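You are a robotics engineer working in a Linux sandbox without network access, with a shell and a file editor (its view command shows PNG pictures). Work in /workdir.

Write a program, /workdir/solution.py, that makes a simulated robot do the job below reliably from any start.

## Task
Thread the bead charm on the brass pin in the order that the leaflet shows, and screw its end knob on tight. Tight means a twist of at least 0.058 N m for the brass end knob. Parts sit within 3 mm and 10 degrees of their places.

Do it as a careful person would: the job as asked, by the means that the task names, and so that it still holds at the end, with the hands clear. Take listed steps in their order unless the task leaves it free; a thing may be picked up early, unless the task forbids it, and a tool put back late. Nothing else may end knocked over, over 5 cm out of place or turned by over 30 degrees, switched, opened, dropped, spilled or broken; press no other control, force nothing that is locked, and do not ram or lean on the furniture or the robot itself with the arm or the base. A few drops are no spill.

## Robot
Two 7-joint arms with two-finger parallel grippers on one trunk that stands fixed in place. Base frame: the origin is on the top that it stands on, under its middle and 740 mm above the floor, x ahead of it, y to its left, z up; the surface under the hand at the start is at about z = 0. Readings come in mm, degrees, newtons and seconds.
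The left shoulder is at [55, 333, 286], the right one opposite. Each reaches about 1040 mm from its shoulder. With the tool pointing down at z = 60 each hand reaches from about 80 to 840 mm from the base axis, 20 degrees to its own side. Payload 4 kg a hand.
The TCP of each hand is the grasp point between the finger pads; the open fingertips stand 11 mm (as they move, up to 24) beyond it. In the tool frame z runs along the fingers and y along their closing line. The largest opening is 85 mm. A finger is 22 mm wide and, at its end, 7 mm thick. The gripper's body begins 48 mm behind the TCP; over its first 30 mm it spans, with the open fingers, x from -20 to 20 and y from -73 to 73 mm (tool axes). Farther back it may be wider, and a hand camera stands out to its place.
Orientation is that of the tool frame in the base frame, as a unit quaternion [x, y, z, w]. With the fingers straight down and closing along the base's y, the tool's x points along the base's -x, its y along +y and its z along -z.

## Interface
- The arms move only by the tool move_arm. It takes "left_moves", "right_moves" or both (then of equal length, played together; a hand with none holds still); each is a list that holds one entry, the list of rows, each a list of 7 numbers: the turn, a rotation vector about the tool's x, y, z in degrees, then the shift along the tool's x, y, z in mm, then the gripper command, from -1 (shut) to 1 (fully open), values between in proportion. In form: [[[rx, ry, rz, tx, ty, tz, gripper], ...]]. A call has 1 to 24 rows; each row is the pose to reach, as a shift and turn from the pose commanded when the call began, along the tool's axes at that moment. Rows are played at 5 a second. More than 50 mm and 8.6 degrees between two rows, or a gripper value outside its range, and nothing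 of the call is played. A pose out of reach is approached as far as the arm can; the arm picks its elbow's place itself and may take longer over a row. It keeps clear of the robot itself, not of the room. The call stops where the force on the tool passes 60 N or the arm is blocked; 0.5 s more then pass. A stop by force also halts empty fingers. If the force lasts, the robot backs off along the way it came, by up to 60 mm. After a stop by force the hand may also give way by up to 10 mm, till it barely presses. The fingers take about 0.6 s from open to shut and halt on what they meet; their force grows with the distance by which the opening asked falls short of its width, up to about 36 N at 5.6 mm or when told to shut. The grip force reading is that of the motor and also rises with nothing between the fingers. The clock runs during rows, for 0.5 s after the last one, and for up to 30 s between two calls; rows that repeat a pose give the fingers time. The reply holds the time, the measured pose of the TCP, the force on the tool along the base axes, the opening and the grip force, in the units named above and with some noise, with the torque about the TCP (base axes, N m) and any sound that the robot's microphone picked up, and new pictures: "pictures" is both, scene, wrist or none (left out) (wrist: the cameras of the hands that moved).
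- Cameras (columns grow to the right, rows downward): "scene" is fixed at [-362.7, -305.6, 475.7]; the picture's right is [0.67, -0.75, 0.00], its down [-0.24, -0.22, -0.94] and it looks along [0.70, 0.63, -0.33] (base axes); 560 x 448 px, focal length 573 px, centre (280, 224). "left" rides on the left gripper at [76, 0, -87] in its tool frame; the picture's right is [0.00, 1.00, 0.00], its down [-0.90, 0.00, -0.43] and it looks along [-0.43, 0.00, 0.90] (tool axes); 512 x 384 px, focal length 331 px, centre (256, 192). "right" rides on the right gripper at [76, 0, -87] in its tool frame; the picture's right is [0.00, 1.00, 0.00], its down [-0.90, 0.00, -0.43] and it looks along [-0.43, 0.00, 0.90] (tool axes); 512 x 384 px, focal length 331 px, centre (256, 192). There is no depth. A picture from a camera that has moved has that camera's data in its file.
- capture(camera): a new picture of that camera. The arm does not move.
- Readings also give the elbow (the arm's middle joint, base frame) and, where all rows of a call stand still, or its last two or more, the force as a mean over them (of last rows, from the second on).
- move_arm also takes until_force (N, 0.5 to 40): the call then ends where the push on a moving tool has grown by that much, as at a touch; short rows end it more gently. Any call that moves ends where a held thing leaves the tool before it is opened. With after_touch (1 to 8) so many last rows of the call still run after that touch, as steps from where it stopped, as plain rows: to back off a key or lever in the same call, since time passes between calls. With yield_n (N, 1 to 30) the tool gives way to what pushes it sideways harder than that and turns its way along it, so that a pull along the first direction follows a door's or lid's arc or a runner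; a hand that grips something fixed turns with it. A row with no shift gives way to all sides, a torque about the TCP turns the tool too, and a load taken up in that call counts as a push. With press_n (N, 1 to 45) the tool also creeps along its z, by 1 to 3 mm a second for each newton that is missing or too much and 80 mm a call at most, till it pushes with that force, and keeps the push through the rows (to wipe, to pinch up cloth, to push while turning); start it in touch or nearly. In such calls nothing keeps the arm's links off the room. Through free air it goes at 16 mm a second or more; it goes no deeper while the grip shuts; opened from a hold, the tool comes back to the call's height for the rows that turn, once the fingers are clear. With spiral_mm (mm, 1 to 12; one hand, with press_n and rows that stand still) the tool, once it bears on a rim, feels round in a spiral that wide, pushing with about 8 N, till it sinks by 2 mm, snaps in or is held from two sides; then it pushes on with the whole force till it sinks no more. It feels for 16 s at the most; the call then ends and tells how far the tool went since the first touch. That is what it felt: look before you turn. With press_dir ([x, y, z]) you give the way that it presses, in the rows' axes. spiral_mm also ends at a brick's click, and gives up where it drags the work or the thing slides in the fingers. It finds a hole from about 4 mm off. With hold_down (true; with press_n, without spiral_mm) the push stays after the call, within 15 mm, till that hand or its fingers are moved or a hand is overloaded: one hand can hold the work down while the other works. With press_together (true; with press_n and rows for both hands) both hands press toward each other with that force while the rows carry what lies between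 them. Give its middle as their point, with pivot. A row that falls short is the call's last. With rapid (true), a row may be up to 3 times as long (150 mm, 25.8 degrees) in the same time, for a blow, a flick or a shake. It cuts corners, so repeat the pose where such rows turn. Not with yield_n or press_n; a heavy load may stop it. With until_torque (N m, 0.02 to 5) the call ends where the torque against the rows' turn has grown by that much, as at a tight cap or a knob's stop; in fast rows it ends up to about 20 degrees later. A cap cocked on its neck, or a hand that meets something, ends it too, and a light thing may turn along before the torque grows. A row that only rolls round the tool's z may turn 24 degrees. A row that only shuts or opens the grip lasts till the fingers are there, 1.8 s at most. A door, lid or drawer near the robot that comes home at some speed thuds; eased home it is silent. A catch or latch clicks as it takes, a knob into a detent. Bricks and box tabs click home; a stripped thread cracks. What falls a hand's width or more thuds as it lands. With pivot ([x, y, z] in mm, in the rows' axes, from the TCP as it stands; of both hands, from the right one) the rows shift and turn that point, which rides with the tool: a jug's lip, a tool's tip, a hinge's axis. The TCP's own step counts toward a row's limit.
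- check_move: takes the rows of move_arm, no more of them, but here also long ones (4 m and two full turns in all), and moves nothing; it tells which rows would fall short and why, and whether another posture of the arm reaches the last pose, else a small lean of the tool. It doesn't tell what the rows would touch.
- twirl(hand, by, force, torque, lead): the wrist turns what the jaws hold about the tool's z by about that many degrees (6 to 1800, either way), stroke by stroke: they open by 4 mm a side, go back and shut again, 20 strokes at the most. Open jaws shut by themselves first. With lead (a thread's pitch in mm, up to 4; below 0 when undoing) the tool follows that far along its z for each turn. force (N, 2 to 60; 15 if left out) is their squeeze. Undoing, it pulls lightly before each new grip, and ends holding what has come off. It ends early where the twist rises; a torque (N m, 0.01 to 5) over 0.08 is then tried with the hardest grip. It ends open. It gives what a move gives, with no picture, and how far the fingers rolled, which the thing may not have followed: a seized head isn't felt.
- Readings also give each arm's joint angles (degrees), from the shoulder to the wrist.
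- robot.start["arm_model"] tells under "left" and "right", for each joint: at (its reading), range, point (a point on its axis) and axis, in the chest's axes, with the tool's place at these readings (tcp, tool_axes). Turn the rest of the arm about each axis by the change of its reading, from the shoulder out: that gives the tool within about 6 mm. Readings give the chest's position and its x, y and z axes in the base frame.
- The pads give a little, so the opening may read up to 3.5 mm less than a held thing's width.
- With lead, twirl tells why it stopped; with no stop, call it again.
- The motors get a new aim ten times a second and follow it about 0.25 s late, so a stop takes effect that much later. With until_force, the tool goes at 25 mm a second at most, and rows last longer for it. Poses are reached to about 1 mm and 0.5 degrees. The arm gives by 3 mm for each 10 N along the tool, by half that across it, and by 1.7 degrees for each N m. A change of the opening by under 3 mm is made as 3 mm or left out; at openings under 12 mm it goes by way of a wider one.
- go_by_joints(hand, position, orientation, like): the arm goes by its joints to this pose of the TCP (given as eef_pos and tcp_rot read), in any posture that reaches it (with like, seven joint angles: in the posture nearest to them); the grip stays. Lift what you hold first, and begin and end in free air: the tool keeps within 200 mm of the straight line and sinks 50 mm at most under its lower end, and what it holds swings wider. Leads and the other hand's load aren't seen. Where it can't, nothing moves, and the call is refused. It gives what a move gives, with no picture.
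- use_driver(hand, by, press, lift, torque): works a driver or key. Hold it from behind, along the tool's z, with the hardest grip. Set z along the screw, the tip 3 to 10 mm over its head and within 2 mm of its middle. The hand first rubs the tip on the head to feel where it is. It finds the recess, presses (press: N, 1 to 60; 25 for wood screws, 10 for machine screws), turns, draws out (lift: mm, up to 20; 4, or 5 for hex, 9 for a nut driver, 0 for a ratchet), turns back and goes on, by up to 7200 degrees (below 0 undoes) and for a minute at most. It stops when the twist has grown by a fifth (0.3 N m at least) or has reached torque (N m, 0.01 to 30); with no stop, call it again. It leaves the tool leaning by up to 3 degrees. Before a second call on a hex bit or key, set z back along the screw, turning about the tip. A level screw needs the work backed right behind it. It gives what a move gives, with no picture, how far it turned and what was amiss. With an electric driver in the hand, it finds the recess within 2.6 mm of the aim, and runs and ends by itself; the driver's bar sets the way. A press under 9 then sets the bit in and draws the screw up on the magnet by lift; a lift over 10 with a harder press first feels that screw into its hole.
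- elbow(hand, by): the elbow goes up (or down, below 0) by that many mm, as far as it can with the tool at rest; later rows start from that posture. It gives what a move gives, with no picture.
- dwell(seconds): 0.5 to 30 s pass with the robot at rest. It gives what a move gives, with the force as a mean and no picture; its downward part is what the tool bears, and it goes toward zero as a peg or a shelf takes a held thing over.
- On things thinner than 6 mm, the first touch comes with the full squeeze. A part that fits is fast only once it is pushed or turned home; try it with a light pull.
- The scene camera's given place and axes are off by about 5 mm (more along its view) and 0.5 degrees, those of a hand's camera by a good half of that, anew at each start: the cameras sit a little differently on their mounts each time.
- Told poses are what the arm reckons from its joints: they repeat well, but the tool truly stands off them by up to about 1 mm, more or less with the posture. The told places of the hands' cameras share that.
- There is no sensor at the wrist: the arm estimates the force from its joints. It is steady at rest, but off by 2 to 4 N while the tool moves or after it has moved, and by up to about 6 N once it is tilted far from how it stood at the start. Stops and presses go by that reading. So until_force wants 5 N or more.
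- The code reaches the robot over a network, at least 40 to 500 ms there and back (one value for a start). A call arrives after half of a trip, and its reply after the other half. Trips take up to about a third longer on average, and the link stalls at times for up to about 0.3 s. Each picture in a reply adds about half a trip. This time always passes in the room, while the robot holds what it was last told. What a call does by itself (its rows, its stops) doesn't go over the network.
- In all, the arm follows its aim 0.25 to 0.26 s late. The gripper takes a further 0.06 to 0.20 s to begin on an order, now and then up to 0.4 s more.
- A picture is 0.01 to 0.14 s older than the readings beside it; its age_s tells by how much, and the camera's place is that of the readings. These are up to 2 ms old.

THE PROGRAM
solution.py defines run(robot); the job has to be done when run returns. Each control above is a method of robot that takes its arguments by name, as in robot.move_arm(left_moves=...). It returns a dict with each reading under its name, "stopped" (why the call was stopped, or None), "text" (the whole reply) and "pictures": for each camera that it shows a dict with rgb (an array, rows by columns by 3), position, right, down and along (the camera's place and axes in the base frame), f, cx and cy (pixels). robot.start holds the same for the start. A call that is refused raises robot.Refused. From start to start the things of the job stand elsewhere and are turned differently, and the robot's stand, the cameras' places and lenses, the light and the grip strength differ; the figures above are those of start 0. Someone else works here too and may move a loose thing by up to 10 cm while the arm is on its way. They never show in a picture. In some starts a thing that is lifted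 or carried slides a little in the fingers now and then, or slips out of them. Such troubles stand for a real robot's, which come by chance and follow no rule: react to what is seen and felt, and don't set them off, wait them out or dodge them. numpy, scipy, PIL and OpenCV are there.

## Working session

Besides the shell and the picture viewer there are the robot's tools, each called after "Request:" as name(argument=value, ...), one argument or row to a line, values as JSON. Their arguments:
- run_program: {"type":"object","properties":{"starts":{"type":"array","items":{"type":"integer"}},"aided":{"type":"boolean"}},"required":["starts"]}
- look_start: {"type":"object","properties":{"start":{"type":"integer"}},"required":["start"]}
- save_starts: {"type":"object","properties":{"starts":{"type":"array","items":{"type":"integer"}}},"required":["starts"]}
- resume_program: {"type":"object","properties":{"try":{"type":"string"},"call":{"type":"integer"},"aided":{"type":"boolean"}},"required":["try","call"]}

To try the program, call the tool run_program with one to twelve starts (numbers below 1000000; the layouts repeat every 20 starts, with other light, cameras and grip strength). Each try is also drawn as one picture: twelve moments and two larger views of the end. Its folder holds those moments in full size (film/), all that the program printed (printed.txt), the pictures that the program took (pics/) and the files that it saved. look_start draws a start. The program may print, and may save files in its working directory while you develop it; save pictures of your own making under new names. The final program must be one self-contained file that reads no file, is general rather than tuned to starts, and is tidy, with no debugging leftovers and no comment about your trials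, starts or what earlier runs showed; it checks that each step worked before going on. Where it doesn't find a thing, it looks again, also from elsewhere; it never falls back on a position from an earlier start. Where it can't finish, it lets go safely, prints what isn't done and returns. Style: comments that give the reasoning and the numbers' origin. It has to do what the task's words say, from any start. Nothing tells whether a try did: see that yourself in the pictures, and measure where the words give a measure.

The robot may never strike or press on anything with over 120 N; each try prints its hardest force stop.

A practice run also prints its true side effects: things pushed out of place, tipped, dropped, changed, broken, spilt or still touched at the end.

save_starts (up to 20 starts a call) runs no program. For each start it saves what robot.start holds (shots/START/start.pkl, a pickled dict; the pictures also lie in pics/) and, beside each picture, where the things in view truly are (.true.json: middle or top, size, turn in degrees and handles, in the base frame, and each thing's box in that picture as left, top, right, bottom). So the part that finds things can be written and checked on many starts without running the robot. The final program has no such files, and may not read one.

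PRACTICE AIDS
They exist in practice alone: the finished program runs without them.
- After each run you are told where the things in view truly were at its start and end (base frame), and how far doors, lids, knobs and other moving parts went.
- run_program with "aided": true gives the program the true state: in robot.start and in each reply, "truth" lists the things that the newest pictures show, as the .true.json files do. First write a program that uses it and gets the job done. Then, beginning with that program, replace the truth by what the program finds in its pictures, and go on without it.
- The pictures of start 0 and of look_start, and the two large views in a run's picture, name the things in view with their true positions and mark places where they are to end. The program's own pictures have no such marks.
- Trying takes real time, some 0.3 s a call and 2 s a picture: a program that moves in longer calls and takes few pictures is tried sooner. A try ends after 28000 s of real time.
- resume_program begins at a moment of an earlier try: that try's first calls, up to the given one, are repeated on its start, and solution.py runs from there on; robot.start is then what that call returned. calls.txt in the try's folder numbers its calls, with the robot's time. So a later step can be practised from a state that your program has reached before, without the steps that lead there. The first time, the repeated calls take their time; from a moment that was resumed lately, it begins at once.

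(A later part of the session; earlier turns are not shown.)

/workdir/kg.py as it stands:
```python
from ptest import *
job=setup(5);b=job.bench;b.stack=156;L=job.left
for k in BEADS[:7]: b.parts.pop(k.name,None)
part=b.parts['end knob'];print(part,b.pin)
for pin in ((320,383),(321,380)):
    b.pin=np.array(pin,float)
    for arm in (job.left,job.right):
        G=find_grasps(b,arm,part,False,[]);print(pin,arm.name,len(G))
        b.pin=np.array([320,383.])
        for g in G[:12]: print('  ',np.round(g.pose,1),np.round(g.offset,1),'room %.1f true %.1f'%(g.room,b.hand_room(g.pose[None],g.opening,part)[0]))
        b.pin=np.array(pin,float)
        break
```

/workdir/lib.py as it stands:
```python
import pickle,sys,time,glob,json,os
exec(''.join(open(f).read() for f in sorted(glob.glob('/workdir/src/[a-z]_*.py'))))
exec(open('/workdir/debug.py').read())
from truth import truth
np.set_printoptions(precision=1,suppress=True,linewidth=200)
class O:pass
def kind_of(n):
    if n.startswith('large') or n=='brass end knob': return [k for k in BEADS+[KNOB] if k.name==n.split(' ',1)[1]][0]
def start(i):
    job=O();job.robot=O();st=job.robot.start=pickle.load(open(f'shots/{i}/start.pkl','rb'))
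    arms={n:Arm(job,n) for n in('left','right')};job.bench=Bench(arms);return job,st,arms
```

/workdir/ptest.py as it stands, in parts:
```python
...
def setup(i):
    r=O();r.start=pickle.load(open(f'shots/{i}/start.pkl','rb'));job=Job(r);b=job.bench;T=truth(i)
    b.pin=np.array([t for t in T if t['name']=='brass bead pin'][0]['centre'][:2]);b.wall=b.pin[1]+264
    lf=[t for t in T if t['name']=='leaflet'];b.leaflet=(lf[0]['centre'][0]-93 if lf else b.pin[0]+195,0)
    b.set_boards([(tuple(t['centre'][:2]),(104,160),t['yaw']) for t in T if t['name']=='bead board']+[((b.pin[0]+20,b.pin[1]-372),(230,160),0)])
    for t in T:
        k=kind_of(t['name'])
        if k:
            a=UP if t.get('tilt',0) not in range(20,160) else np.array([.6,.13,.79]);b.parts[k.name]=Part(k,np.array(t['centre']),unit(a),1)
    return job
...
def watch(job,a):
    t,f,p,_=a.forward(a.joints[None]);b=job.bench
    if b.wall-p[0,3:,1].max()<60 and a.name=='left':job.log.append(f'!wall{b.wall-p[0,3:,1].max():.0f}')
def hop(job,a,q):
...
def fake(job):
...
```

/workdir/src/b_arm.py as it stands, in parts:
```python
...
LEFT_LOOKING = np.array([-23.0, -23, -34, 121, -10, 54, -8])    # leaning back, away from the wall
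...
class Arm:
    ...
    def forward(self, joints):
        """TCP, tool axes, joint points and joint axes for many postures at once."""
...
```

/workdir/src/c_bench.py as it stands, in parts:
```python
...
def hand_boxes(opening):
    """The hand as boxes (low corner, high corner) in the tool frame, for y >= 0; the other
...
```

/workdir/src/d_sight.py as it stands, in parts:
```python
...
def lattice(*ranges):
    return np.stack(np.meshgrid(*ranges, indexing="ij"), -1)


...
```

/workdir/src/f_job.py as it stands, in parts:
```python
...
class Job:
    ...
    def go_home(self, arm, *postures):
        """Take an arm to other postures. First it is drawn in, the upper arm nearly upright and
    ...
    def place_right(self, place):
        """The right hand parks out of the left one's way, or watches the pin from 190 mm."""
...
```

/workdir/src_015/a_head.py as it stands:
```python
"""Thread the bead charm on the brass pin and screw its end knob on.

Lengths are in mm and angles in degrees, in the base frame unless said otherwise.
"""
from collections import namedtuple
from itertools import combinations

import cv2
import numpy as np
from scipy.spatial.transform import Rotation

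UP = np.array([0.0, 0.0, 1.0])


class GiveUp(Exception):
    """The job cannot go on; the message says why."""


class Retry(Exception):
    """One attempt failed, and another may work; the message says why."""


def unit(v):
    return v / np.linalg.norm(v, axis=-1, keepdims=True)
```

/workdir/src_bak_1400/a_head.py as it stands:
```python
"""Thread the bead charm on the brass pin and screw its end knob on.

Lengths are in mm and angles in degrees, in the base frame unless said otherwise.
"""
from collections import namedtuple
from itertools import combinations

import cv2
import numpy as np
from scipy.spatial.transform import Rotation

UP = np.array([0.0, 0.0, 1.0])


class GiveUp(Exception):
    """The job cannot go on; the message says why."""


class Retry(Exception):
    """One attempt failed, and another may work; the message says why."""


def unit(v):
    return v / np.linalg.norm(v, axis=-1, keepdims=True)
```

```bash
cd /workdir && sed -i "s/b.wall-p\[0,3:,1\].max()<60 and/min(b.wall-p[0,3,1]-20,b.wall-p[0,3:,1].max())<60 and/; s/(b.pin\[0\]+20,b.pin\[1\]-372),(230,160)/(b.pin[0]+35,b.pin[1]-395),(195,120)/" ptest.py && (python3 ptest.py 0 1 2 3 4 5 6 7 8 9 > p1.txt 2>&1 & python3 ptest.py 10 11 12 13 14 15 16 17 18 19 > p2.txt 2>&1; wait); cat p1.txt p2.txt; python3 kg.py | head -8
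```

```text
[0] grasp left None <[187.  131.4  26.9  90.    5. ] off [ 2.   0.  18.8] up 5 room 23.2 True>
[0] grasp left [ 12.  15. -10.  92.   3.  73. -22.] <[322.6 399.3  28.3 110.   20. ] off [ 4.5  0.  17.8] up 20 room 10.3 True>
[0] grasp left None <[473.   78.   26.5 270.    0. ] off [ 0.   0.  15.5] up 0 room 12.0 True>
[0] grasp left [ 44.  16.  30.  90.  -8.  76. -13.] <[261.3 221.7  26.9 300.   -5. ] off [-7.   0.  17.3] up -5 room 3.0 False>
[0] release [209.1 -71.6  27.6 280.   -5. ]
[0] grasp left None <[210. -77.  26. 280.   0.] off [ 0.  0. 17.] up 0 room 24.0 True>
[0] grasp left None <[260.6 174.7  28.   50.   10. ] off [ 4.   0.  17.6] up 10 room 6.3 True>
[0] grasp left None <[193.7 240.8  28.3 120.   20. ] off [ 5.3  0.  18.6] up 20 room 13.6 True>
[0] grasp left None <[220.6 368.7  27.8 150.   20. ] off [ 6.5  0.  19.8] up 20 room 8.7 True>
[0] grasp left [ 12.  15. -10.  92.   3.  73. -22.] <[472.  113.   25.5 270.    0. ] off [ 0.   0.  17.5] up 0 room 15.1 True>
0 111 | tur l5/r9 | chi sl sl sl sl l20/r9 | aga l0/r9 | wal sl sl sl sl sl l-5/r3* l0/r9 | jad l10/r6 | amb l20/r9 | obs l20/r9 | end sl sl sl sl l0/r9 sl sl sl sl sl   11111111 15s
[0] grasp left None <[278. 126.  37. 110.   0.] off [ 0.  0. 18.] up 0 room 7.1 True>
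[0] grasp left None <[315.6 449.3  28.3 110.   20. ] off [ 4.5  0.  17.8] up 20 room 10.3 True>
[0] grasp left None <[476.  147.   26.5 220.    0. ] off [ 0.   0.  15.5] up 0 room 10.6 True>
[0] grasp left None <[333. 405.  38. 100.   0.] off [ 0.  0. 17.] up 0 room 8.1 True>
[0] grasp left None <[414.  184.   26.5 270.    0. ] off [ 0.   0.  16.5] up 0 room 13.0 True>
[0] grasp left None <[229.  231.2  28.4  70.   25. ] off [ 5.5  0.  18.8] up 25 room 14.6 True>
[0] grasp left [ 44.  16.  30.  90.  -8.  76. -13.] <[300.  299.4  27.9 270.   25. ] off [ 6.6  0.  19.9] up 25 room 1.7 True>
[0] grasp left None <[433.  113.   25.5 270.    0. ] off [ 0.   0.  17.5] up 0 room 23.5 True>
1 111 | tur l0/r7 | chi l20/r9 | aga l0/r9 | wal l0/r8 | jad l0/r9 | amb l25/r9 | obs sl sl sl sl l25/r2 | end l0/r9 sl sl sl sl sl   11111111 7s
[0] grasp right [57. 15. 15. 92. -4. 74.  4.] <[271.1 244.   28.3   0.   20. ] off [ 2.3  0.  20.8] up 20 room 6.3 False>
[0] release [215.8 -29.4  29.   30.   20. ]
[0] grasp left None <[220. -27.  26. 180.   0.] off [ 0.  0. 18.] up 0 room 24.0 True>
[0] grasp left None <[450. 200.  26. 270.   0.] off [ 0.  0. 16.] up 0 room 9.2 True>
[0] grasp left None <[194.   55.   26.5 240.    0. ] off [ 0.   0.  15.5] up 0 room 24.5 True>
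[0] grasp left None <[404. 212.  26. 290.   0.] off [ 0.  0. 17.] up 0 room 10.0 True>
[0] grasp left None <[314.  371.   37.5 280.    0. ] off [ 0.   0.  16.5] up 0 room 8.8 True>
[0] grasp left None <[345. 346.  26. 270.   0.] off [ 0.  0. 17.] up 0 room 24.0 True>
[0] grasp left None <[287.2 169.5  27.   70.   10. ] off [ 4.   0.  19.6] up 10 room 4.6 True>
[0] grasp left None <[434.  376.   25.5 270.    0. ] off [ 0.   0.  17.5] up 0 room 17.0 True>
2 111 | tur sl sl sl sl sl sr sr sr sr sr sr r20/r6* sr sr sr sr sr sr sr sr sr sl sl sl l0/r9 | chi l0/r9 | aga l0/r9 | wal l0/r9 | jad l0/r9 | amb l0/r9 | obs l10/r5 | end l0/r9   11111111 10s
[0] grasp left None <[326.  62.  37. 120.   0.] off [ 0.  0. 18.] up 0 room 9.4 True>
[0] grasp left None <[375. 341.  37. 270.   0.] off [ 0.  0. 16.] up 0 room 35.0 True>
[0] grasp left None <[202.  104.   26.5 260.    0. ] off [ 0.   0.  15.5] up 0 room 21.5 True>
[0] grasp left None <[258.7 434.8  28.3 120.   20. ] off [ 5.3  0.  18.6] up 20 room 15.5 True>
[0] grasp left None <[465.  162.   26.5 270.    0. ] off [ 0.   0.  16.5] up 0 room 22.5 True>
[0] grasp left None <[368.  239.   28.4 180.   25. ] off [ 5.5  0.  18.8] up 25 room 3.7 True>
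[0] grasp left None <[467.  325.   25.5 270.    0. ] off [ 0.   0.  18.5] up 0 room 22.0 True>
[0] grasp left None <[195.3 199.8  27.5 150.   15. ] off [ 4.7  0.  19. ] up 15 room 20.3 False>
[0] release [400.4 372.8  28.7 150.   15. ]
[0] grasp left None <[400. 373.  26. 150.   0.] off [ 0.   0.  17.5] up 0 room 24.0 True>
3 111 | tur l0/r9 | chi l0/r9 | aga l0/r9 | wal l20/r9 | jad l0/r9 | amb l25/r4 | obs l0/r9 | end l15/r9* l0/r9 sl sl sl   11111111 9s
[0] grasp left None <[222. -30.  26.  90.   0.] off [ 0.  0. 18.] up 0 room 21.0 True>
[0] grasp left None <[397. 195.  26. 270.   0.] off [ 0.  0. 16.] up 0 room 13.0 True>
[0] grasp left None <[267.7 409.4  28.7 110.   30. ] off [ 4.7  0.  17.8] up 30 room 6.5 False>
[0] release [325.4 -78.7  28.9  20.   30. ]
[0] grasp left None <[330. -77.  26.  20.   0.] off [ 0.   0.  15.5] up 0 room 22.1 True>
[0] grasp left None <[335. 205.  26. 230.   0.] off [ 0.  0. 17.] up 0 room 10.0 True>
[0] grasp left None <[296.  246.   27.9 252.2  25. ] off [ 4.7  0.  17.6] up 4 room 2.8 False>
[0] release [332.6 -69.8  27.6 250.   40. ]
[0] grasp left None <[330. -77.  26. 250.   0.] off [ 0.   0.  16.5] up 0 room 24.0 True>
[0] grasp left None <[292.5 120.1  28.4 100.   25. ] off [ 5.5  0.  18.8] up 25 room 0.9 True>
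[0] grasp left None <[407.  349.   25.5 210.    0. ] off [ 0.   0.  18.5] up 0 room 8.1 True>
[0] grasp left None <[237.  -71.   25.5 270.    0. ] off [ 0.   0.  17.5] up 0 room 23.5 True>
4 111 | tur l0/r9 | chi l0/r9 | aga l30/r6* l0/r9 | wal l0/r9 | jad l25/r3* l0/r9 | amb l25/r1 | obs l0/r8 | end l0/r9 sl sl sl sl sl   11111111 10s
[0] grasp left None <[212.  161.4  26.9  90.    5. ] off [ 2.   0.  18.8] up 5 room 23.2 True>
[0] grasp left None <[395.  598.5  28.   90.   15. ] off [ 4.2  0.  17.5] up 15 room 7.8 True>
[0] grasp left None <[271.5 437.2  27.4 340.   -5. ] off [-2.   0.  16.3] up -5 room 4.3 True>
[0] grasp left None <[205.9 256.   28.  160.   15. ] off [ 5.   0.  18.3] up 15 room 20.8 True>
[0] grasp left None <[231.2 616.1  28.4 110.   35. ] off [ 5.4  0.  18.7] up 35 room 1.7 True>
[0] grasp left None <[196.8 335.   28.4 160.   25. ] off [ 5.5  0.  18.8] up 25 room 17.5 True>
[0] grasp left None <[436.  253.   36.5 270.    0. ] off [ 0.   0.  18.5] up 0 room 31.7 True>
[0] grasp left None <[324.  439.5  35.5 270.   15. ] off [-7.   0.  22.1] up 15 room 2.9 False>
[0] release [360.  165.5  28.7 270.   15. ]
[0] grasp left None <[360. 153.  26. 270.   0.] off [ 0.   0.  17.5] up 0 room 24.0 True>
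5 111 | tur l5/r9 | chi l15/r8 | aga l-5/r4 | wal l15/r9 | jad l35/r2 | amb l25/r9 | obs l0/r9 | end l15/r3* l0/r9   11111111 8s
[0] grasp left None <[187.  299.1  27.9 100.   35. ] off [ 6.5  0.  19.8] up 35 room 0.7 True>
[0] grasp left None <[243.1 357.1  28.4 250.   25. ] off [ 4.8  0.  18.1] up 25 room 3.2 True>
[0] grasp left None <[177.  431.7  28.8 200.   20. ] off [ 4.1  0.  17.4] up 20 room 13.4 True>
[0] grasp left None <[323.  497.1  28.   90.   15. ] off [ 5.   0.  18.3] up 15 room 9.2 True>
[0] grasp left None <[342.  233.   26.5 130.    0. ] off [ 0.   0.  16.5] up 0 room 8.1 True>
[0] grasp left None <[401. 113.  26. 270.   0.] off [ 0.  0. 17.] up 0 room 13.5 True>
[0] grasp left None <[315.6 244.   27.  180.   10. ] off [-7.   0.  21.6] up 10 room 5.8 False>
[0] release [220.6  23.   28.2 180.   10. ]
[0] grasp left None <[210.  23.  26. 180.   0.] off [ 0.   0.  18.5] up 0 room 24.0 True>
[0] grasp left None <[429.  292.   25.5 270.    0. ] off [ 0.   0.  17.5] up 0 room 11.1 True>
6 111 | tur l35/r1 | chi l25/r3 !handwall5 | aga l20/r9 | wal l15/r9 | jad l0/r8 | amb l0/r9 | obs l10/r6* l0/r9 | end l0/r9 sl sl sl   11111111 8s
[0] grasp left None <[339. -23.  26.  90.   0.] off [ 0.  0. 18.] up 0 room 13.7 True>
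[0] grasp left None <[444. 178.  26. 270.   0.] off [ 0.  0. 16.] up 0 room 24.0 True>
[0] grasp left None <[188.  263.3  28.8 160.   20. ] off [ 4.1  0.  17.4] up 20 room 7.2 True>
[0] grasp left None <[226.9 319.   28.  180.   15. ] off [ 5.   0.  18.3] up 15 room 15.7 True>
[0] grasp left None <[222.   72.   26.5 270.    0. ] off [ 0.   0.  16.5] up 0 room 17.3 True>
[0] grasp left None <[466.  69.  26. 310.   0.] off [ 0.  0. 17.] up 0 room 6.9 True>
[0] grasp left None <[368.7 218.   27.8 180.   20. ] off [ 6.5  0.  19.8] up 20 room 6.0 True>
[0] grasp left None <[194.  -24.   25.5 250.    0. ] off [ 0.   0.  17.5] up 0 room 19.3 True>
7 111 | tur l0/r9 | chi l0/r9 | aga l20/r7 | wal l15/r9 | jad l0/r9 | amb l0/r7 | obs l20/r6 | end l0/r9 sl sl sl sl sl   11111111 7s
[0] grasp left None <[409. 267.  26.  90.   0.] off [ 0.  0. 18.] up 0 room 10.0 True>
[0] grasp left None <[267.6 483.7  38.5 120.   10. ] off [ 3.8  0.  17.1] up 10 room 6.2 True>
[0] grasp left None <[437.  130.   26.5 200.    0. ] off [ 0.   0.  15.5] up 0 room 8.6 True>
[0] grasp left None <[471. 313.  26. 270.   0.] off [ 0.  0. 17.] up 0 room 10.1 True>
[0] grasp left None <[461.  260.   26.5 270.    0. ] off [ 0.   0.  16.5] up 0 room 18.5 True>
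[0] grasp left None <[230. 103.  26. 180.   0.] off [ 0.  0. 17.] up 0 room 9.0 True>
[0] grasp left None <[207.5 368.4  27.8 220.   20. ] off [ 6.5  0.  19.8] up 20 room 18.8 True>
[0] grasp left None <[456.  389.   25.5 270.    0. ] off [ 0.   0.  17.5] up 0 room 23.5 True>
8 !handwall15 111 | tur l0/r9 | chi l10/r6 | aga l0/r9 | wal l0/r9 | jad l0/r9 | amb l0/r9 | obs l20/r9 | end l0/r9 sl sl sl sl sl sl sl sl   11111111 6s
[0] grasp left None <[332.  113.6  27.5  90.   10. ] off [ 4.   0.  19.1] up 10 room 5.3 True>
[0] grasp left None <[441. 188.  26. 270.   0.] off [ 0.  0. 16.] up 0 room 10.4 True>
[0] grasp left None <[357.1 396.3  28.5 100.   15. ] off [ 3.8  0.  17.1] up 15 room 7.2 True>
[0] grasp left None <[458.  50.  26. 270.   0.] off [ 0.  0. 17.] up 0 room 6.9 True>
[0] grasp left None <[216.  121.   26.5 270.    0. ] off [ 0.   0.  16.5] up 0 room 11.5 True>
[0] grasp left None <[449. 253.  26. 270.   0.] off [ 0.  0. 17.] up 0 room 11.5 True>
[0] grasp left None <[378.  123.   25.5 260.    0. ] off [ 0.   0.  18.5] up 0 room 8.3 True>
[0] grasp left None <[402.  211.   25.5 250.    0. ] off [ 0.   0.  17.5] up 0 room 9.5 True>
9 111 | tur l10/r5 | chi l0/r9 | aga l15/r7 | wal l0/r7 | jad l0/r9 | amb l0/r9 | obs l0/r8 | end l0/r9 sl sl sl sl sl   11111111 6s
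[0] grasp left None <[213. 135.  26.  90.   0.] off [ 0.  0. 18.] up 0 room 24.0 True>
[0] grasp left None <[297.  248.5  26.9 270.    5. ] off [ 2.   0.  16.8] up 5 room 3.9 True>
[0] grasp left None <[429.  114.   26.5 240.    0. ] off [ 0.   0.  15.5] up 0 room 10.0 True>
[0] grasp left None <[420. 239.  26. 280.   0.] off [ 0.  0. 17.] up 0 room 18.8 True>
[0] grasp left [ 12.  15. -10.  92.   3.  73. -22.] <[382.5 409.9  28.9 100.   25. ] off [ 5.1  0.  18.4] up 25 room 9.9 True>
[0] grasp left None <[327. -54.  26. 270.   0.] off [ 0.  0. 17.] up 0 room 24.0 True>
[0] grasp left None <[470.  124.   25.5 220.    0. ] off [ 0.   0.  18.5] up 0 room 9.9 True>
[0] grasp left None <[367.3 165.   27.9 180.   25. ] off [ 0.   0.  21.9] up 25 room 3.0 False>
[0] release [219.3 -77.   29.1 180.   25. ]
[0] grasp left None <[210. -77.  26. 180.   0.] off [ 0.   0.  17.5] up 0 room 24.0 True>
10 !handwall11 111 | tur l0/r9 | chi l5/r4 | aga l0/r9 | wal l0/r9 | jad sl sl sl sl sl l25/r9 | amb l0/r9 | obs l0/r9 | end l25/r3* l0/r9 sl sl sl   11111111 8s
[0] grasp left None <[296. -28.  26.  90.   0.] off [ 0.  0. 18.] up 0 room 13.0 True>
[0] grasp left None <[371.  421.6  27.9  90.   35. ] off [ 5.   0.  18.3] up 35 room 2.4 True>
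[0] grasp left None <[405.  225.   26.5 270.    0. ] off [ 0.   0.  15.5] up 0 room 7.3 True>
[0] grasp left None <[477. 231.  26. 270.   0.] off [ 0.  0. 17.] up 0 room 8.5 True>
[0] grasp left None <[197.9 323.1  28.9 200.   25. ] off [ 5.1  0.  18.4] up 25 room 14.1 True>
[0] grasp left None <[433. 159.  26. 270.   0.] off [ 0.  0. 17.] up 0 room 24.0 True>
[0] grasp left None <[308.  327.   25.5 270.    0. ] off [ 0.   0.  18.5] up 0 room 16.0 True>
[0] grasp left None <[219.  -53.   25.5 270.    0. ] off [ 0.   0.  17.5] up 0 room 23.5 True>
11 111 | tur l0/r9 | chi l35/r2 | aga l0/r7 | wal l0/r9 | jad l25/r9 | amb l0/r9 | obs l0/r9 | end l0/r9 sl sl sl sl sl   11111111 6s
[0] grasp left None <[374. 143.  26. 200.   0.] off [ 0.  0. 18.] up 0 room 7.7 True>
[0] grasp left None <[447.  61.  26. 270.   0.] off [ 0.  0. 16.] up 0 room 11.5 True>
[0] grasp left None <[461.  319.   26.5 270.    0. ] off [ 0.   0.  15.5] up 0 room 22.0 True>
[0] grasp left None <[370. -31.  26. 270.   0.] off [ 0.  0. 17.] up 0 room 16.0 True>
[0] grasp left None <[258.  135.   26.5  90.    0. ] off [ 0.   0.  16.5] up 0 room 10.0 True>
[0] grasp left None <[224. -18.  26. 240.   0.] off [ 0.  0. 17.] up 0 room 11.7 True>
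[0] grasp left None <[476.  220.   25.5 270.    0. ] off [ 0.   0.  18.5] up 0 room 12.3 True>
[0] grasp left None <[235.7 220.5  27.   20.  -10. ] off [-4.7  0.  18.5] up -10 room 7.1 False>
[0] release [208.7 -77.5  28.2  20.  -10. ]
[0] grasp left None <[210. -77.  26.  20.   0.] off [ 0.   0.  17.5] up 0 room 24.0 True>
12 111 | tur l0/r8 | chi l0/r9 | aga l0/r9 | wal l0/r9 | jad l0/r9 | amb l0/r9 | obs l0/r9 | end l-10/r7* l0/r9 sl sl sl sl sl   11111111 10s
[0] grasp left None <[210.  184.6  27.5  90.   10. ] off [ 4.   0.  19.1] up 10 room 22.1 True>
[0] grasp left None <[461.  82.  26. 270.   0.] off [ 0.  0. 16.] up 0 room 20.2 True>
[0] grasp left None <[461.  262.   26.5 270.    0. ] off [ 0.   0.  15.5] up 0 room 17.7 True>
[0] grasp left None <[239.9 252.6  27.9  60.   35. ] off [ 5.8  0.  19.1] up 35 room 10.8 True>
[0] grasp left None <[399.  372.   37.5 220.    0. ] off [ 0.   0.  16.5] up 0 room 8.1 True>
[0] grasp left None <[296.   5.  26. 260.   0.] off [ 0.  0. 17.] up 0 room 24.0 True>
[0] grasp left None <[386.  176.   25.5 270.    0. ] off [ 0.   0.  18.5] up 0 room 7.4 True>
[0] grasp left None <[458.  143.   25.5 270.    0. ] off [ 0.   0.  17.5] up 0 room 22.4 True>
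13 111 | tur l10/r9 | chi l0/r9 | aga l0/r9 | wal l35/r9 | jad l0/r8 | amb l0/r9 | obs l0/r7 | end l0/r9   11111111 7s
[0] grasp left None <[185.  64.  26.  90.   0.] off [ 0.  0. 18.] up 0 room 20.1 True>
[0] grasp left [ 12.  15. -10.  92.   3.  73. -22.] <[272.1 415.7  27.9 100.   35. ] off [ 5.   0.  18.3] up 35 room 5.2 True>
[0] grasp left None <[438.   54.   26.5 270.    0. ] off [ 0.   0.  15.5] up 0 room 10.1 True>
[0] grasp left None <[458. 298.  26. 270.   0.] off [ 0.  0. 17.] up 0 room 7.7 True>
[0] grasp left None <[164.9 346.2  27.8 182.2  30. ] off [ 4.7  0.  17.8] up -7 room 6.0 False>
[0] release [193.8 -87.   28.  180.   -5. ]
[0] grasp left None <[200. -87.  26. 180.   0.] off [ 0.   0.  16.5] up 0 room 24.0 True>
[0] grasp left None <[358. -69.  26. 270.   0.] off [ 0.  0. 17.] up 0 room 24.0 True>
[0] grasp left None <[365.9 216.   27.4 190.   35. ] off [ 6.8  0.  20.1] up 35 room 1.5 True>
[0] grasp left None <[270.   24.   36.5 270.    0. ] off [ 0.   0.  17.5] up 0 room 8.5 True>
14 111 | tur l0/r9 | chi sl sl sl sl sl l35/r5 | aga l0/r9 | wal l0/r8 | jad l30/r6* l0/r9 | amb l0/r9 | obs l35/r2 | end l0/r8 sl sl sl   11111111 8s
[0] grasp left None <[258. 148.  26.  80.   0.] off [ 0.  0. 18.] up 0 room 7.0 True>
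[0] grasp left None <[187.3 301.6  28.4 190.   25. ] off [ 4.8  0.  18.1] up 25 room 11.4 True>
[0] grasp left None <[224.  312.4  28.8 190.   20. ] off [ 4.1  0.  17.4] up 20 room 18.8 True>
[0] grasp left None <[206.  23.  26. 240.   0.] off [ 0.  0. 17.] up 0 room 24.0 True>
[0] grasp left None <[458.  304.   26.5 270.    0. ] off [ 0.   0.  16.5] up 0 room 18.5 True>
[0] grasp left None <[214.  93.  26. 240.   0.] off [ 0.  0. 17.] up 0 room 24.0 True>
[0] grasp left None <[302.8  70.7  27.5 110.   15. ] off [ 6.   0.  19.6] up 15 room 5.1 True>
[0] grasp left [ 12.  15. -10.  92.   3.  73. -22.] <[449.  258.   25.5 270.    0. ] off [ 0.   0.  17.5] up 0 room 23.5 True>
15 !handwall1 111 | tur l0/r7 | chi l25/r9 | aga l20/r9 | wal l0/r9 | jad l0/r9 | amb l0/r9 | obs l15/r5 | end sl sl sl sl l0/r9 sl sl sl sl sl   11111111 7s
[0] grasp left None <[348. 240.  26. 130.   0.] off [ 0.  0. 18.] up 0 room 10.0 True>
[0] grasp left None <[431. 172.  26. 270.   0.] off [ 0.  0. 16.] up 0 room 14.6 True>
[0] grasp left None <[429.  116.   26.5 270.    0. ] off [ 0.   0.  15.5] up 0 room 13.7 True>
[0] grasp left None <[200.1 397.   39.3 180.   20. ] off [ 4.7  0.  18.8] up 20 room 9.3 False>
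[0] release [212.1 -37.   29.  180.   20. ]
[0] grasp left None <[210. -37.  26. 180.   0.] off [ 0.  0. 17.] up 0 room 20.0 True>
[0] grasp left None <[139.7 126.4  27.4 130.    5. ] off [ 2.   0.  17.3] up 5 room 23.7 True>
[0] grasp left None <[318. -19.  26. 270.   0.] off [ 0.  0. 17.] up 0 room 9.6 True>
[0] grasp left None <[392.  408.   25.5 200.    0. ] off [ 0.   0.  18.5] up 0 room 8.8 True>
[0] grasp left None <[158.   27.   25.5 230.    0. ] off [ 0.   0.  17.5] up 0 room 7.4 True>
16 111 | tur l0/r9 | chi l0/r9 | aga l0/r9 | wal l20/r9* l0/r9 | jad l5/r9 | amb l0/r9 | obs l0/r9 | end l0/r7 sl sl sl sl sl sl sl sl   11111111 10s
[0] grasp left None <[214.7 251.6  28.  120.   15. ] off [ 5.9  0.  19.2] up 15 room 20.8 True>
[0] grasp left None <[458. 390.  26. 270.   0.] off [ 0.  0. 16.] up 0 room 16.9 True>
[0] grasp left None <[410.  341.   26.5 270.    0. ] off [ 0.   0.  15.5] up 0 room 10.4 True>
[0] grasp left None <[225. 549.  26. 330.   0.] off [ 0.  0. 17.] up 0 room 8.2 True>
[0] grasp left None <[344.  615.3  28.7  90.   30. ] off [ 5.3  0.  18.6] up 30 room 10.0 True>
[0] grasp left None <[406. 419.  26. 260.   0.] off [ 0.  0. 17.] up 0 room 10.0 True>
[0] grasp left None <[362.7 323.1  26.4 160.    5. ] off [ 2.   0.  19.3] up 5 room 9.2 True>
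[0] grasp left None <[260.9 439.3  26.4 260.    5. ] off [ 2.3  0.  18.2] up 5 room 10.4 False>
[0] release [369.9 162.3  27.6 260.    5. ]
[0] grasp left None <[370. 163.  26. 260.   0.] off [ 0.   0.  17.5] up 0 room 24.0 True>
17 111 | tur l15/r9 | chi l0/r9 | aga l0/r9 | wal l0/r8 | jad l30/r9 | amb l0/r9 | obs l5/r9 | end l5/r9* l0/r9   11111111 9s
[0] grasp left None <[185.8 272.5  28.3 150.   20. ] off [ 6.1  0.  19.4] up 20 room 15.5 True>
[0] grasp left [ 12.  15. -10.  92.   3.  73. -22.] <[225.4 374.8  28.3 140.   20. ] off [ 4.5  0.  17.8] up 20 room 8.3 True>
[0] grasp left None <[225.   27.   26.5 180.    0. ] off [ 0.   0.  15.5] up 0 room 7.0 True>
[0] grasp left None <[443. 157.  26. 270.   0.] off [ 0.  0. 17.] up 0 room 24.0 True>
[0] grasp left None <[242.  150.   26.5 260.    0. ] off [ 0.   0.  16.5] up 0 room 8.0 True>
[0] grasp left None <[227. -20.  26. 250.   0.] off [ 0.  0. 17.] up 0 room 10.6 True>
[0] grasp left None <[345.  401.6  27.9  90.   25. ] off [ 6.6  0.  19.9] up 25 room 17.0 True>
[0] grasp left None <[178.4 146.4  26.4 150.    5. ] off [ 2.3  0.  18.2] up 5 room 22.7 False>
[0] release [209.4 -76.6  27.6 150.    5. ]
[0] grasp left None <[210. -77.  26. 240.   0.] off [ 0.   0.  17.5] up 0 room 24.0 True>
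18 !handwall7 111 | tur l20/r9 | chi sl sl sl sl l20/r8 | aga l0/r7 | wal l0/r9 | jad l0/r8 | amb l0/r9 | obs l25/r9 | end l5/r9* l0/r9   11111111 8s
[0] grasp left None <[426. 109.  26.  90.   0.] off [ 0.  0. 18.] up 0 room 24.0 True>
[0] grasp left None <[467. 200.  26. 270.   0.] off [ 0.  0. 16.] up 0 room 17.0 True>
[0] grasp left None <[324.  -12.   37.5 270.    0. ] off [ 0.   0.  15.5] up 0 room 10.7 True>
[0] grasp left None <[221.2 281.7  28.3 210.   20. ] off [ 5.3  0.  18.6] up 20 room 12.3 True>
[0] grasp left None <[209.  113.   26.5 270.    0. ] off [ 0.   0.  16.5] up 0 room 18.1 True>
[0] grasp left None <[263.7 144.4  27.5  30.   10. ] off [ 4.   0.  18.1] up 10 room 6.6 True>
[0] grasp left None <[202.4 361.   27.9 180.   25. ] off [ 6.6  0.  19.9] up 25 room 12.0 True>
[0] grasp left None <[374.4 219.1  27.5 200.   15. ] off [ 4.7  0.  19. ] up 15 room 7.6 False>
[0] release [420.4 -56.9  28.7 200.   15. ]
[0] grasp left None <[420. -57.  26. 200.   0.] off [ 0.   0.  17.5] up 0 room 24.0 True>
19 111 | tur l0/r9 | chi l0/r9 | aga l0/r9 | wal l20/r9 | jad l0/r9 | amb l10/r7 | obs l25/r9 | end l15/r8* l0/r9 sl sl sl sl sl   11111111 8s
Part(kind=Kind(name='end knob', radius=8.0, height=17, shape='knob', colour=(-0.57, 0.23, -0.83)), centre=array([324., 427.,  16.]), axis=array([0., 0., 1.]), score=1) [320. 383.]
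(320, 383) left 15
   [324.  439.5  35.5 270.   15. ] [-7.   0.  22.1] room 2.9 true 2.9
   [326.2 439.3  35.5 260.   15. ] [-7.   0.  22.1] room 2.7 true 2.7
   [324.  436.7  35.8 270.   20. ] [-2.3  0.  21.9] room 1.5 true 1.5
   [321.8 439.3  35.5 280.   15. ] [-7.   0.  22.1] room 1.6 true 1.6
   [324.  437.1  35.5 270.   15. ] [-4.7  0.  21.5] room 0.5 true 0.5
   [325.7 436.9  35.5 260.   15. ] [-4.7  0.  21.5] room 0.3 true 0.3
```

```bash
cd /workdir && cat > hw.py <<'EOF'
from ptest import *
import ptest
for i in range(20):
    job=setup(i);b=job.bench;fake(job);L=job.left;out=[]
    def hop(job,a,q):
        if a.name!='left':return
        t,f,p,_=a.forward(np.linspace(a.joints,q,8))
        c=np.array([lattice(*zip(lo*[1,0,1]-hi*[0,1,0],hi)).reshape(-1,3) for lo,hi in hand_boxes(85)]).reshape(-1,3)
        y=(f@c.T+t[:,:,None])[:,1].max(1);out.append((b.wall-y, b.wall-p[:,3,1]))
    ptest.hop=hop;q0=L.joints.copy();t0=L.tcp.copy()
    pin=b.pin;b.pin=None;job.place_right('park');job.go_home(L,LEFT_LOOKING)
    print(i,int(b.wall),np.round(t0),np.round(q0),'hand start %d'%out[0][0][0],'min',[int(o[0].min()) for o in out],'elbow %d'%out[0][1][0],[int(o[1].min()) for o in out])
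EOF
python3 hw.py 2>&1 | grep -v '^\['
```

```text
0 447 [224. 301. 350.] [ -62.  -30.  -34.  113.  -16.   92. -149.] hand start 61 min [59, 70, 99, 97, 102, 109, 109] elbow 301 [201, 128, 121, 113, 106, 98, 98]
1 497 [235. 294. 283.] [ -70.  -32.  -43.  124.  -21.   81. -145.] hand start 118 min [118, 150, 150, 159, 159] elbow 375 [190, 176, 162, 148, 148]
2 497 [226. 301. 370.] [ -72.  -33.  -35.  110.  -18.   98. -141.] hand start 111 min [107, 116, 148, 148, 159, 159] elbow 387 [270, 179, 169, 158, 148, 148]
3 497 [386. 382. 361.] [  56.   38.  116.   96.  -34.  101. -121.] hand start 30 min [30, 118, 187, 198, 205, 183] elbow 376 [343, 232, 232, 223, 174, 161]
4 447 [313. 337. 323.] [ -96.  -27.  -60.  109.  -23.   86. -139.] hand start 25 min [25, 75, 108, 107, 109, 109] elbow 312 [242, 160, 140, 119, 98, 98]
5 647 [426. 459. 344.] [  13.   12.   42.   89.   -8.   82. -151.] hand start 102 min [102, 239, 348, 346, 349, 356, 333] elbow 331 [331, 362, 370, 356, 340, 324, 311]
6 547 [334. 430. 365.] [ -28.   -3.   -7.   98.   -0.   84. -159.] hand start 33 min [33, 235, 235, 238, 253, 233] elbow 222 [208, 226, 226, 225, 224, 211]
7 447 [217. 307. 382.] [ -70.  -33.  -31.  108.  -17.  100. -140.] hand start 54 min [49, 60, 96, 96, 109, 109] elbow 333 [214, 125, 116, 107, 98, 98]
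8 547 [425. 458. 337.] [  23.   14.   54.   91.  -11.   82. -148.] hand start 4 min [4, 141, 250, 247, 252, 256, 233] elbow 250 [250, 280, 279, 263, 244, 224, 211]
9 447 [260. 271. 301.] [ -77.  -34.  -50.  118.  -25.   86. -146.] hand start 91 min [89, 94, 106, 103, 107, 109, 109] elbow 347 [241, 148, 136, 123, 111, 98, 98]
10 447 [283. 362. 310.] [ -93.  -26.  -53.  114.  -20.   82. -134.] hand start 0 min [0, 57, 105, 105, 109, 109] elbow 303 [232, 152, 135, 116, 98, 98]
11 447 [216. 307. 387.] [ -68.  -32.  -31.  107.  -16.  101. -142.] hand start 55 min [50, 60, 96, 96, 109, 109] elbow 324 [210, 125, 116, 107, 98, 98]
12 447 [309. 341. 386.] [-108.  -35.  -52.   99.  -28.  103. -125.] hand start 21 min [21, 60, 106, 106, 109, 109] elbow 354 [270, 151, 134, 116, 98, 98]
13 497 [273. 370. 309.] [-105.  -33.  -51.  115.  -25.   88. -120.] hand start 42 min [42, 94, 156, 158, 159, 159] elbow 396 [312, 200, 183, 165, 148, 148]
14 447 [304. 345. 329.] [ -96.  -27.  -57.  109.  -22.   87. -137.] hand start 17 min [17, 69, 106, 106, 109, 109] elbow 311 [240, 157, 138, 118, 98, 98]
15 447 [269. 373. 385.] [ -93.  -27.  -44.  103.  -18.   97. -130.] hand start -9 min [-9, 41, 102, 102, 109, 109] elbow 310 [230, 142, 127, 113, 98, 98]
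16 497 [372. 396. 351.] [  -2.    1.   10.   98.   -0.   82. -168.] hand start 16 min [16, 192, 190, 191, 204, 183] elbow 161 [161, 193, 187, 180, 174, 161]
17 647 [446. 462. 330.] [   5.   14.   32.   87.   -8.   80. -153.] hand start 100 min [100, 346, 344, 348, 356, 333] elbow 319 [319, 362, 350, 337, 324, 311]
18 447 [279. 366. 364.] [ -70.  -18.  -40.  106.  -12.   88. -148.] hand start -3 min [-3, 52, 101, 99, 104, 109, 109] elbow 239 [186, 136, 127, 117, 108, 98, 98]
19 447 [308. 342. 312.] [-111.  -40.  -55.  111.  -32.   94. -119.] hand start 20 min [20, 64, 108, 110, 109, 109] elbow 378 [290, 155, 136, 117, 98, 98]
```

```bash
cd /workdir && ls && wc -l src/*.py && cat build.py
```

```text
at.pkl
at.py
bt.py
build.py
calib.pkl
calib1.py
calls.py
cam.py
colstat.py
cz.py
dead.py
debug.py
ed.py
el.py
el2.py
el3.py
explib.py
fix1.py
hw.py
kc.py
kd.py
ke.py
kf.py
kg.py
kt.py
kv.py
lf.pkl
lf.py
lib.py
logv.py
mast.py
mont.py
moves.pkl
neg.py
obstest.py
op.py
p1.txt
p2.txt
pics
plantest.py
ptest.py
rp.py
rt.py
runs
s2.py
seeds.py
shots
simik.py
solution.py
src
src_015
src_bak_1400
st.py
start0
stest.py
sv.py
t1.py
tidy1.py
tips.pkl
truth.py
tt.py
tv.py
v
vtest.py
why.py
why2.py
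why3.py
why4.py
x1.py
x2.py
x3.py
x4.py
xres.py
   38 src/a_head.py
  182 src/b_arm.py
  196 src/c_bench.py
  438 src/d_sight.py
  151 src/e_plan.py
  539 src/f_job.py
 1544 total
import glob,sys
s=''.join(open(f).read().rstrip('\n')+'\n\n\n' for f in sorted(glob.glob('/workdir/src/[a-z]_*.py'))).rstrip('\n')+'\n'
if 'final' in sys.argv: s=''.join(l for l in s.splitlines(True) if '#DEBUG' not in l)
else:
    s+=open('/workdir/debug.py').read()
    for f in sys.argv[1:]: s+=open(f).read()
open('/workdir/solution.py','w').write(s);compile(s,'s','exec');print(len(s.splitlines()),'lines')
```

```bash
cd /workdir && cat src/a_head.py src/b_arm.py
```

```text
"""Thread the bead charm on the brass pin and screw its end knob on.

The left hand's camera maps the bench from above (pin, boards, wall, loose parts) and reads the
beads' order off the leaflet. Then, part by part:

1. A grasp is chosen that leaves the hand room, and checked in a close look from just over it.
   A part that cannot go on the pin as it lies is first set down upright on a free spot.
2. The left hand holds the part over the pin. Its own camera and the right hand's, from the side,
   both see the part and the tip, so lining them up does not rest on where the cameras are told to be.
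3. The part is lowered by feel. A bead is let go well down the pin; the knob is turned till it binds.
4. The side camera confirms that the part is in its place. If not, it is looked for and taken again.

Lengths are in mm and angles in degrees, in the base frame unless said otherwise.
"""
from collections import namedtuple
from itertools import combinations

import cv2
import numpy as np
from scipy.spatial.transform import Rotation

UP = np.array([0.0, 0.0, 1.0])


class GiveUp(Exception):
    """The job cannot go on; the message says why."""


class Retry(Exception):
    """One attempt failed, and another may work; the message says why."""


class Lost(Retry):
    """The part that is wanted does not show anywhere on the bench."""


def unit(v):
    return v / np.linalg.norm(v, axis=-1, keepdims=True)
# ----------------------------------------------------------------------------- arms
# A hand's pose is (x, y, z, yaw, tilt), with the closing line always level. At yaw 0
# the camera is on the -x side; a positive tilt leans the hand over to the camera's side.

# Postures, as joint angles worked out on the arm's model. An arm starts out from one of its homes:
# drawn in, the hand pointing down, and the elbow ahead, to the right or to the left, where it
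# will stay as the arm reaches out.
HOMES = {"left": np.array([[12.0, 15, -10, 92, 3, 73, -22], [44, 16, 30, 90, -8, 76, -13],
                           [-17, 18, -48, 87, 13, 81, -32]]),
         "right": np.array([[57.0, 15, 15, 92, -4, 74, 4], [29, 16, -20, 91, 5, 74, -5],
                            [80, 17, 44, 88, -12, 80, 10]])}
LEFT_LOOKING = np.array([-23.0, -23, -34, 121, -10, 54, -8])    # leaning back, away from the wall
LEFT_ALOFT = np.array([0.0, -30, 0, 60, 0, 60, 0])              # up, out of the right arm's way
RIGHT_PARKED = np.array([-22.0, 29, 13, 120, 112, -99, -27])    # the hand level, its camera on top
RIGHT_TURNING = np.array([0.0, 0, 0, 125, 20, 0, 20])           # on the way there: the wrist straight


def orientation(yaw, tilt):
    """Tool axes (as columns) for one or many pairs of yaw and tilt."""
    a, t = np.radians(np.broadcast_arrays(yaw, tilt))
    side = np.stack([-np.cos(a), -np.sin(a), 0 * a], -1)
    y = np.stack([-np.sin(a), np.cos(a), 0 * a], -1)
    z = -np.sin(t)[..., None] * side - np.cos(t)[..., None] * UP
    return np.stack([np.cross(y, z), y, z], -1)


def pose_of(tcp, frame, near):
    """The pose for a TCP and tool axes, with the yaw that lies within half a turn of near."""
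    x, y, z = frame.T
    yaw = near + (np.degrees(np.arctan2(-y[0], y[1])) - near + 180) % 360 - 180
    return np.array([*tcp, yaw, np.degrees(np.arctan2(-x[2], -z[2]))])


def between(a, b, step=45.0, turn=8.0):
    """Poses on the straight way from a to b, spaced within a row's 50 mm and 8.6 degrees."""
    d = b - a
    n = max(np.linalg.norm(d[..., :3], axis=-1).max() / step,
            np.linalg.norm(d[..., 3:], axis=-1).max() / turn, 1.0)
    n = int(np.ceil(n))
    return [a + d * (k + 1) / n for k in range(n)]


class Arm:
    """One arm: its readings, its moves, and a model that foretells its posture."""

    def __init__(self, job, name):
        self.job, self.name = job, name
        model = job.robot.start["arm_model"][name]
        chest = np.array(job.robot.start["chest position"])
        self.at, self.limits = np.array(model["at"]), np.array(model["range"])
        self.points, self.axes = np.array(model["point"]) + chest, unit(np.array(model["axis"]))
        self.tool = np.array(model["tcp"]) + chest, np.array(model["tool_axes"]).T
        self.grip = 1.0
        self.camera_shift, self.camera_turn = np.zeros(3), np.zeros(3)
        self.yaw = 360.0 if name == "left" else 0.0
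        self.read(job.robot.start)

    def read(self, reply):
        self.tcp = np.array(reply[self.name + "_eef_pos"], float)
        self.frame = Rotation.from_quat(reply[self.name + "_tcp_rot"]).as_matrix()
        self.joints = np.array(reply[self.name + "_joint angles"], float)
        self.width = reply[self.name + "_width"]

    @property
    def pose(self):
        """The measured pose, its yaw counted on from the last one asked for."""
        return pose_of(self.tcp, self.frame, self.yaw)

    def pose_in(self, joints):
        """The pose in a posture with the hand pointing down; its yaw counts on with the wrist."""
        tcp, frame, _, _ = self.forward(joints[None])
        return pose_of(tcp[0], frame[0], (180 if self.name == "left" else -135) - joints[6])

    def forward(self, joints):
        """TCP, tool axes, joint points and joint axes for many postures at once."""
        n = len(joints)
        turn, shift = np.tile(np.eye(3), (n, 1, 1)), np.zeros((n, 3))
        own = Rotation.from_rotvec((np.radians(joints - self.at)[..., None] * self.axes)
                                   .reshape(-1, 3)).as_matrix().reshape(n, 7, 3, 3)
        points, axes = np.empty((n, 7, 3)), np.empty((n, 7, 3))
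        for k in range(7):
            points[:, k], axes[:, k] = turn @ self.points[k] + shift, turn @ self.axes[k]
            turn = turn @ own[:, k]
            shift = points[:, k] - turn @ self.points[k]
        return turn @ self.tool[0] + shift, turn @ self.tool[1], points, axes

    def solve(self, joints, poses, rounds=3):
        """Postures for these poses by the least joint motion, which is how the arm picks its
        elbow's place away from its stops; also how far each falls short, in mm."""
        joints, goal = joints.copy(), orientation(poses[:, 3], poses[:, 4])
        for k in range(rounds + 1):
            tcp, frame, points, axes = self.forward(joints)
            miss = np.c_[(poses[:, :3] - tcp) / 300,
                         Rotation.from_matrix(goal @ frame.transpose(0, 2, 1)).as_rotvec()]
            if k == rounds:
                return joints, points, 300 * np.linalg.norm(miss, axis=1)
            jac = np.concatenate([np.cross(axes, tcp[:, None] - points) / 300, axes], 2)
            gram = jac.transpose(0, 2, 1) @ jac + 1e-3 * np.eye(6)
            step = np.degrees(jac @ np.linalg.solve(gram, miss[..., None]))[..., 0]
            joints += step / np.maximum(1, np.abs(step).max(1, keepdims=True) / 20)

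    def can_follow(self, ways, joints):
        """For ways[n, waypoint, 5]: whether the arm gets along each from this posture, within
        its joints' ranges and clear of the room and of the other arm."""
        joints, last = np.tile(joints, (len(ways), 1)), ways[:, 0]
        # The elbow joint may come close to its stop; near the others the arm swings its elbow.
        spare = np.array([12, 10, 12, 1, 12, 8, 15])
        good = np.ones(len(ways), bool)
        for k in range(1, ways.shape[1]):
            for poses in between(last, ways[:, k], 60, 15):
                joints, points, short = self.solve(joints, poses)
                good &= (short < 3) & (joints > self.limits[:, 0] + spare).all(1)
                good &= (joints < self.limits[:, 1] - spare).all(1)
                # With the upper arm upright and its hinge crosswise, the elbow may dart either way.
                good &= (np.abs(joints[:, 1]) > 10) | (np.abs(np.cos(np.radians(joints[:, 2]))) > 0.45)
                good &= self.job.bench.arm_room(poses, points, self.name) > 0
            last = ways[:, k]
        return good

    def paced(self, poses):
        """These poses, with more between them wherever a joint would turn by over 8.5 degrees in
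        a row. At 1 radian a second (11.5 a row) the arm would spare that joint by swinging its
        elbow, which the model does not foretell, and which could send the elbow into the wall."""
        rows, joints = [self.pose], self.joints[None]
        for pose in poses:
            before, joints = joints, self.solve(joints, pose[None])[0]
            rows += list(np.linspace(rows[-1], pose, int(np.abs(joints - before).max() / 8.5) + 2)[1:])
        return rows[1:]

    def move(self, *poses, opening=None, step=45.0, wait=0, **options):
        """Go through these poses on straight lines; the reply tells whether it was stopped."""
        if opening is not None:
            self.grip = float(np.clip(opening / 42.5 - 1, -1, 1))
        todo, last = [], self.pose
        for pose in poses:
            todo += between(last, np.array(pose, float), step)
            last = todo[-1]
        todo = self.paced(todo) + [last] * wait
        while True:
            part, todo = np.array(todo[:20]), todo[20:]
            turns = Rotation.from_matrix(self.frame.T @ orientation(part[:, 3], part[:, 4]))
            rows = np.c_[turns.as_rotvec(degrees=True), (part[:, :3] - self.tcp) @ self.frame,
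                         np.full(len(part), self.grip)]
            self.yaw = part[-1, 3]
            reply = self.job.call("move_arm", **{self.name + "_moves": [rows.tolist()]}, **options)
            if reply["stopped"] or not todo:
                return reply

    def go(self, *poses, **options):
        """A move through free air, which has to arrive."""
        reply = self.move(*poses, **options)
        if reply["stopped"] or np.linalg.norm(self.tcp - np.array(poses[-1])[:3]) > 8:
            raise Retry(f"the {self.name} arm did not get through: {reply['stopped']}")
        return reply

    def hop(self, joints, splits=2):
        """One move by the joints to a posture nearby; if no way is found, by way of the middle."""
        tcp, frame, _, _ = self.forward(joints[None])
        try:
            reply = self.job.call("go_by_joints", hand=self.name, position=tcp[0].tolist(),
                                  orientation=Rotation.from_matrix(frame[0]).as_quat().tolist(),
                                  like=joints.tolist())
        except Retry:
            if not splits:
                raise
            self.hop((self.joints + joints) / 2, splits - 1)
            return self.hop(joints, splits - 1)
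        if reply["stopped"]:
            raise Retry(f"the {self.name} arm did not get through: {reply['stopped']}")

    def swing(self, *postures):
        """Go through these postures by the joints, in free air. A long move by joints may take
        a way of its own, so this goes in hops of about 45 degrees."""
        self.yaw = self.pose_in(postures[-1])[3]
        for goal in postures:
            hops = int(np.ceil(np.abs(goal - self.joints).max() / 45 - 0.05))
            for joints in np.linspace(self.joints, goal, hops + 1)[1:]:
                self.hop(joints)

    def view(self):
        reply = self.job.call("capture", camera=self.name)
        return View(reply["pictures"][self.name], self)
```

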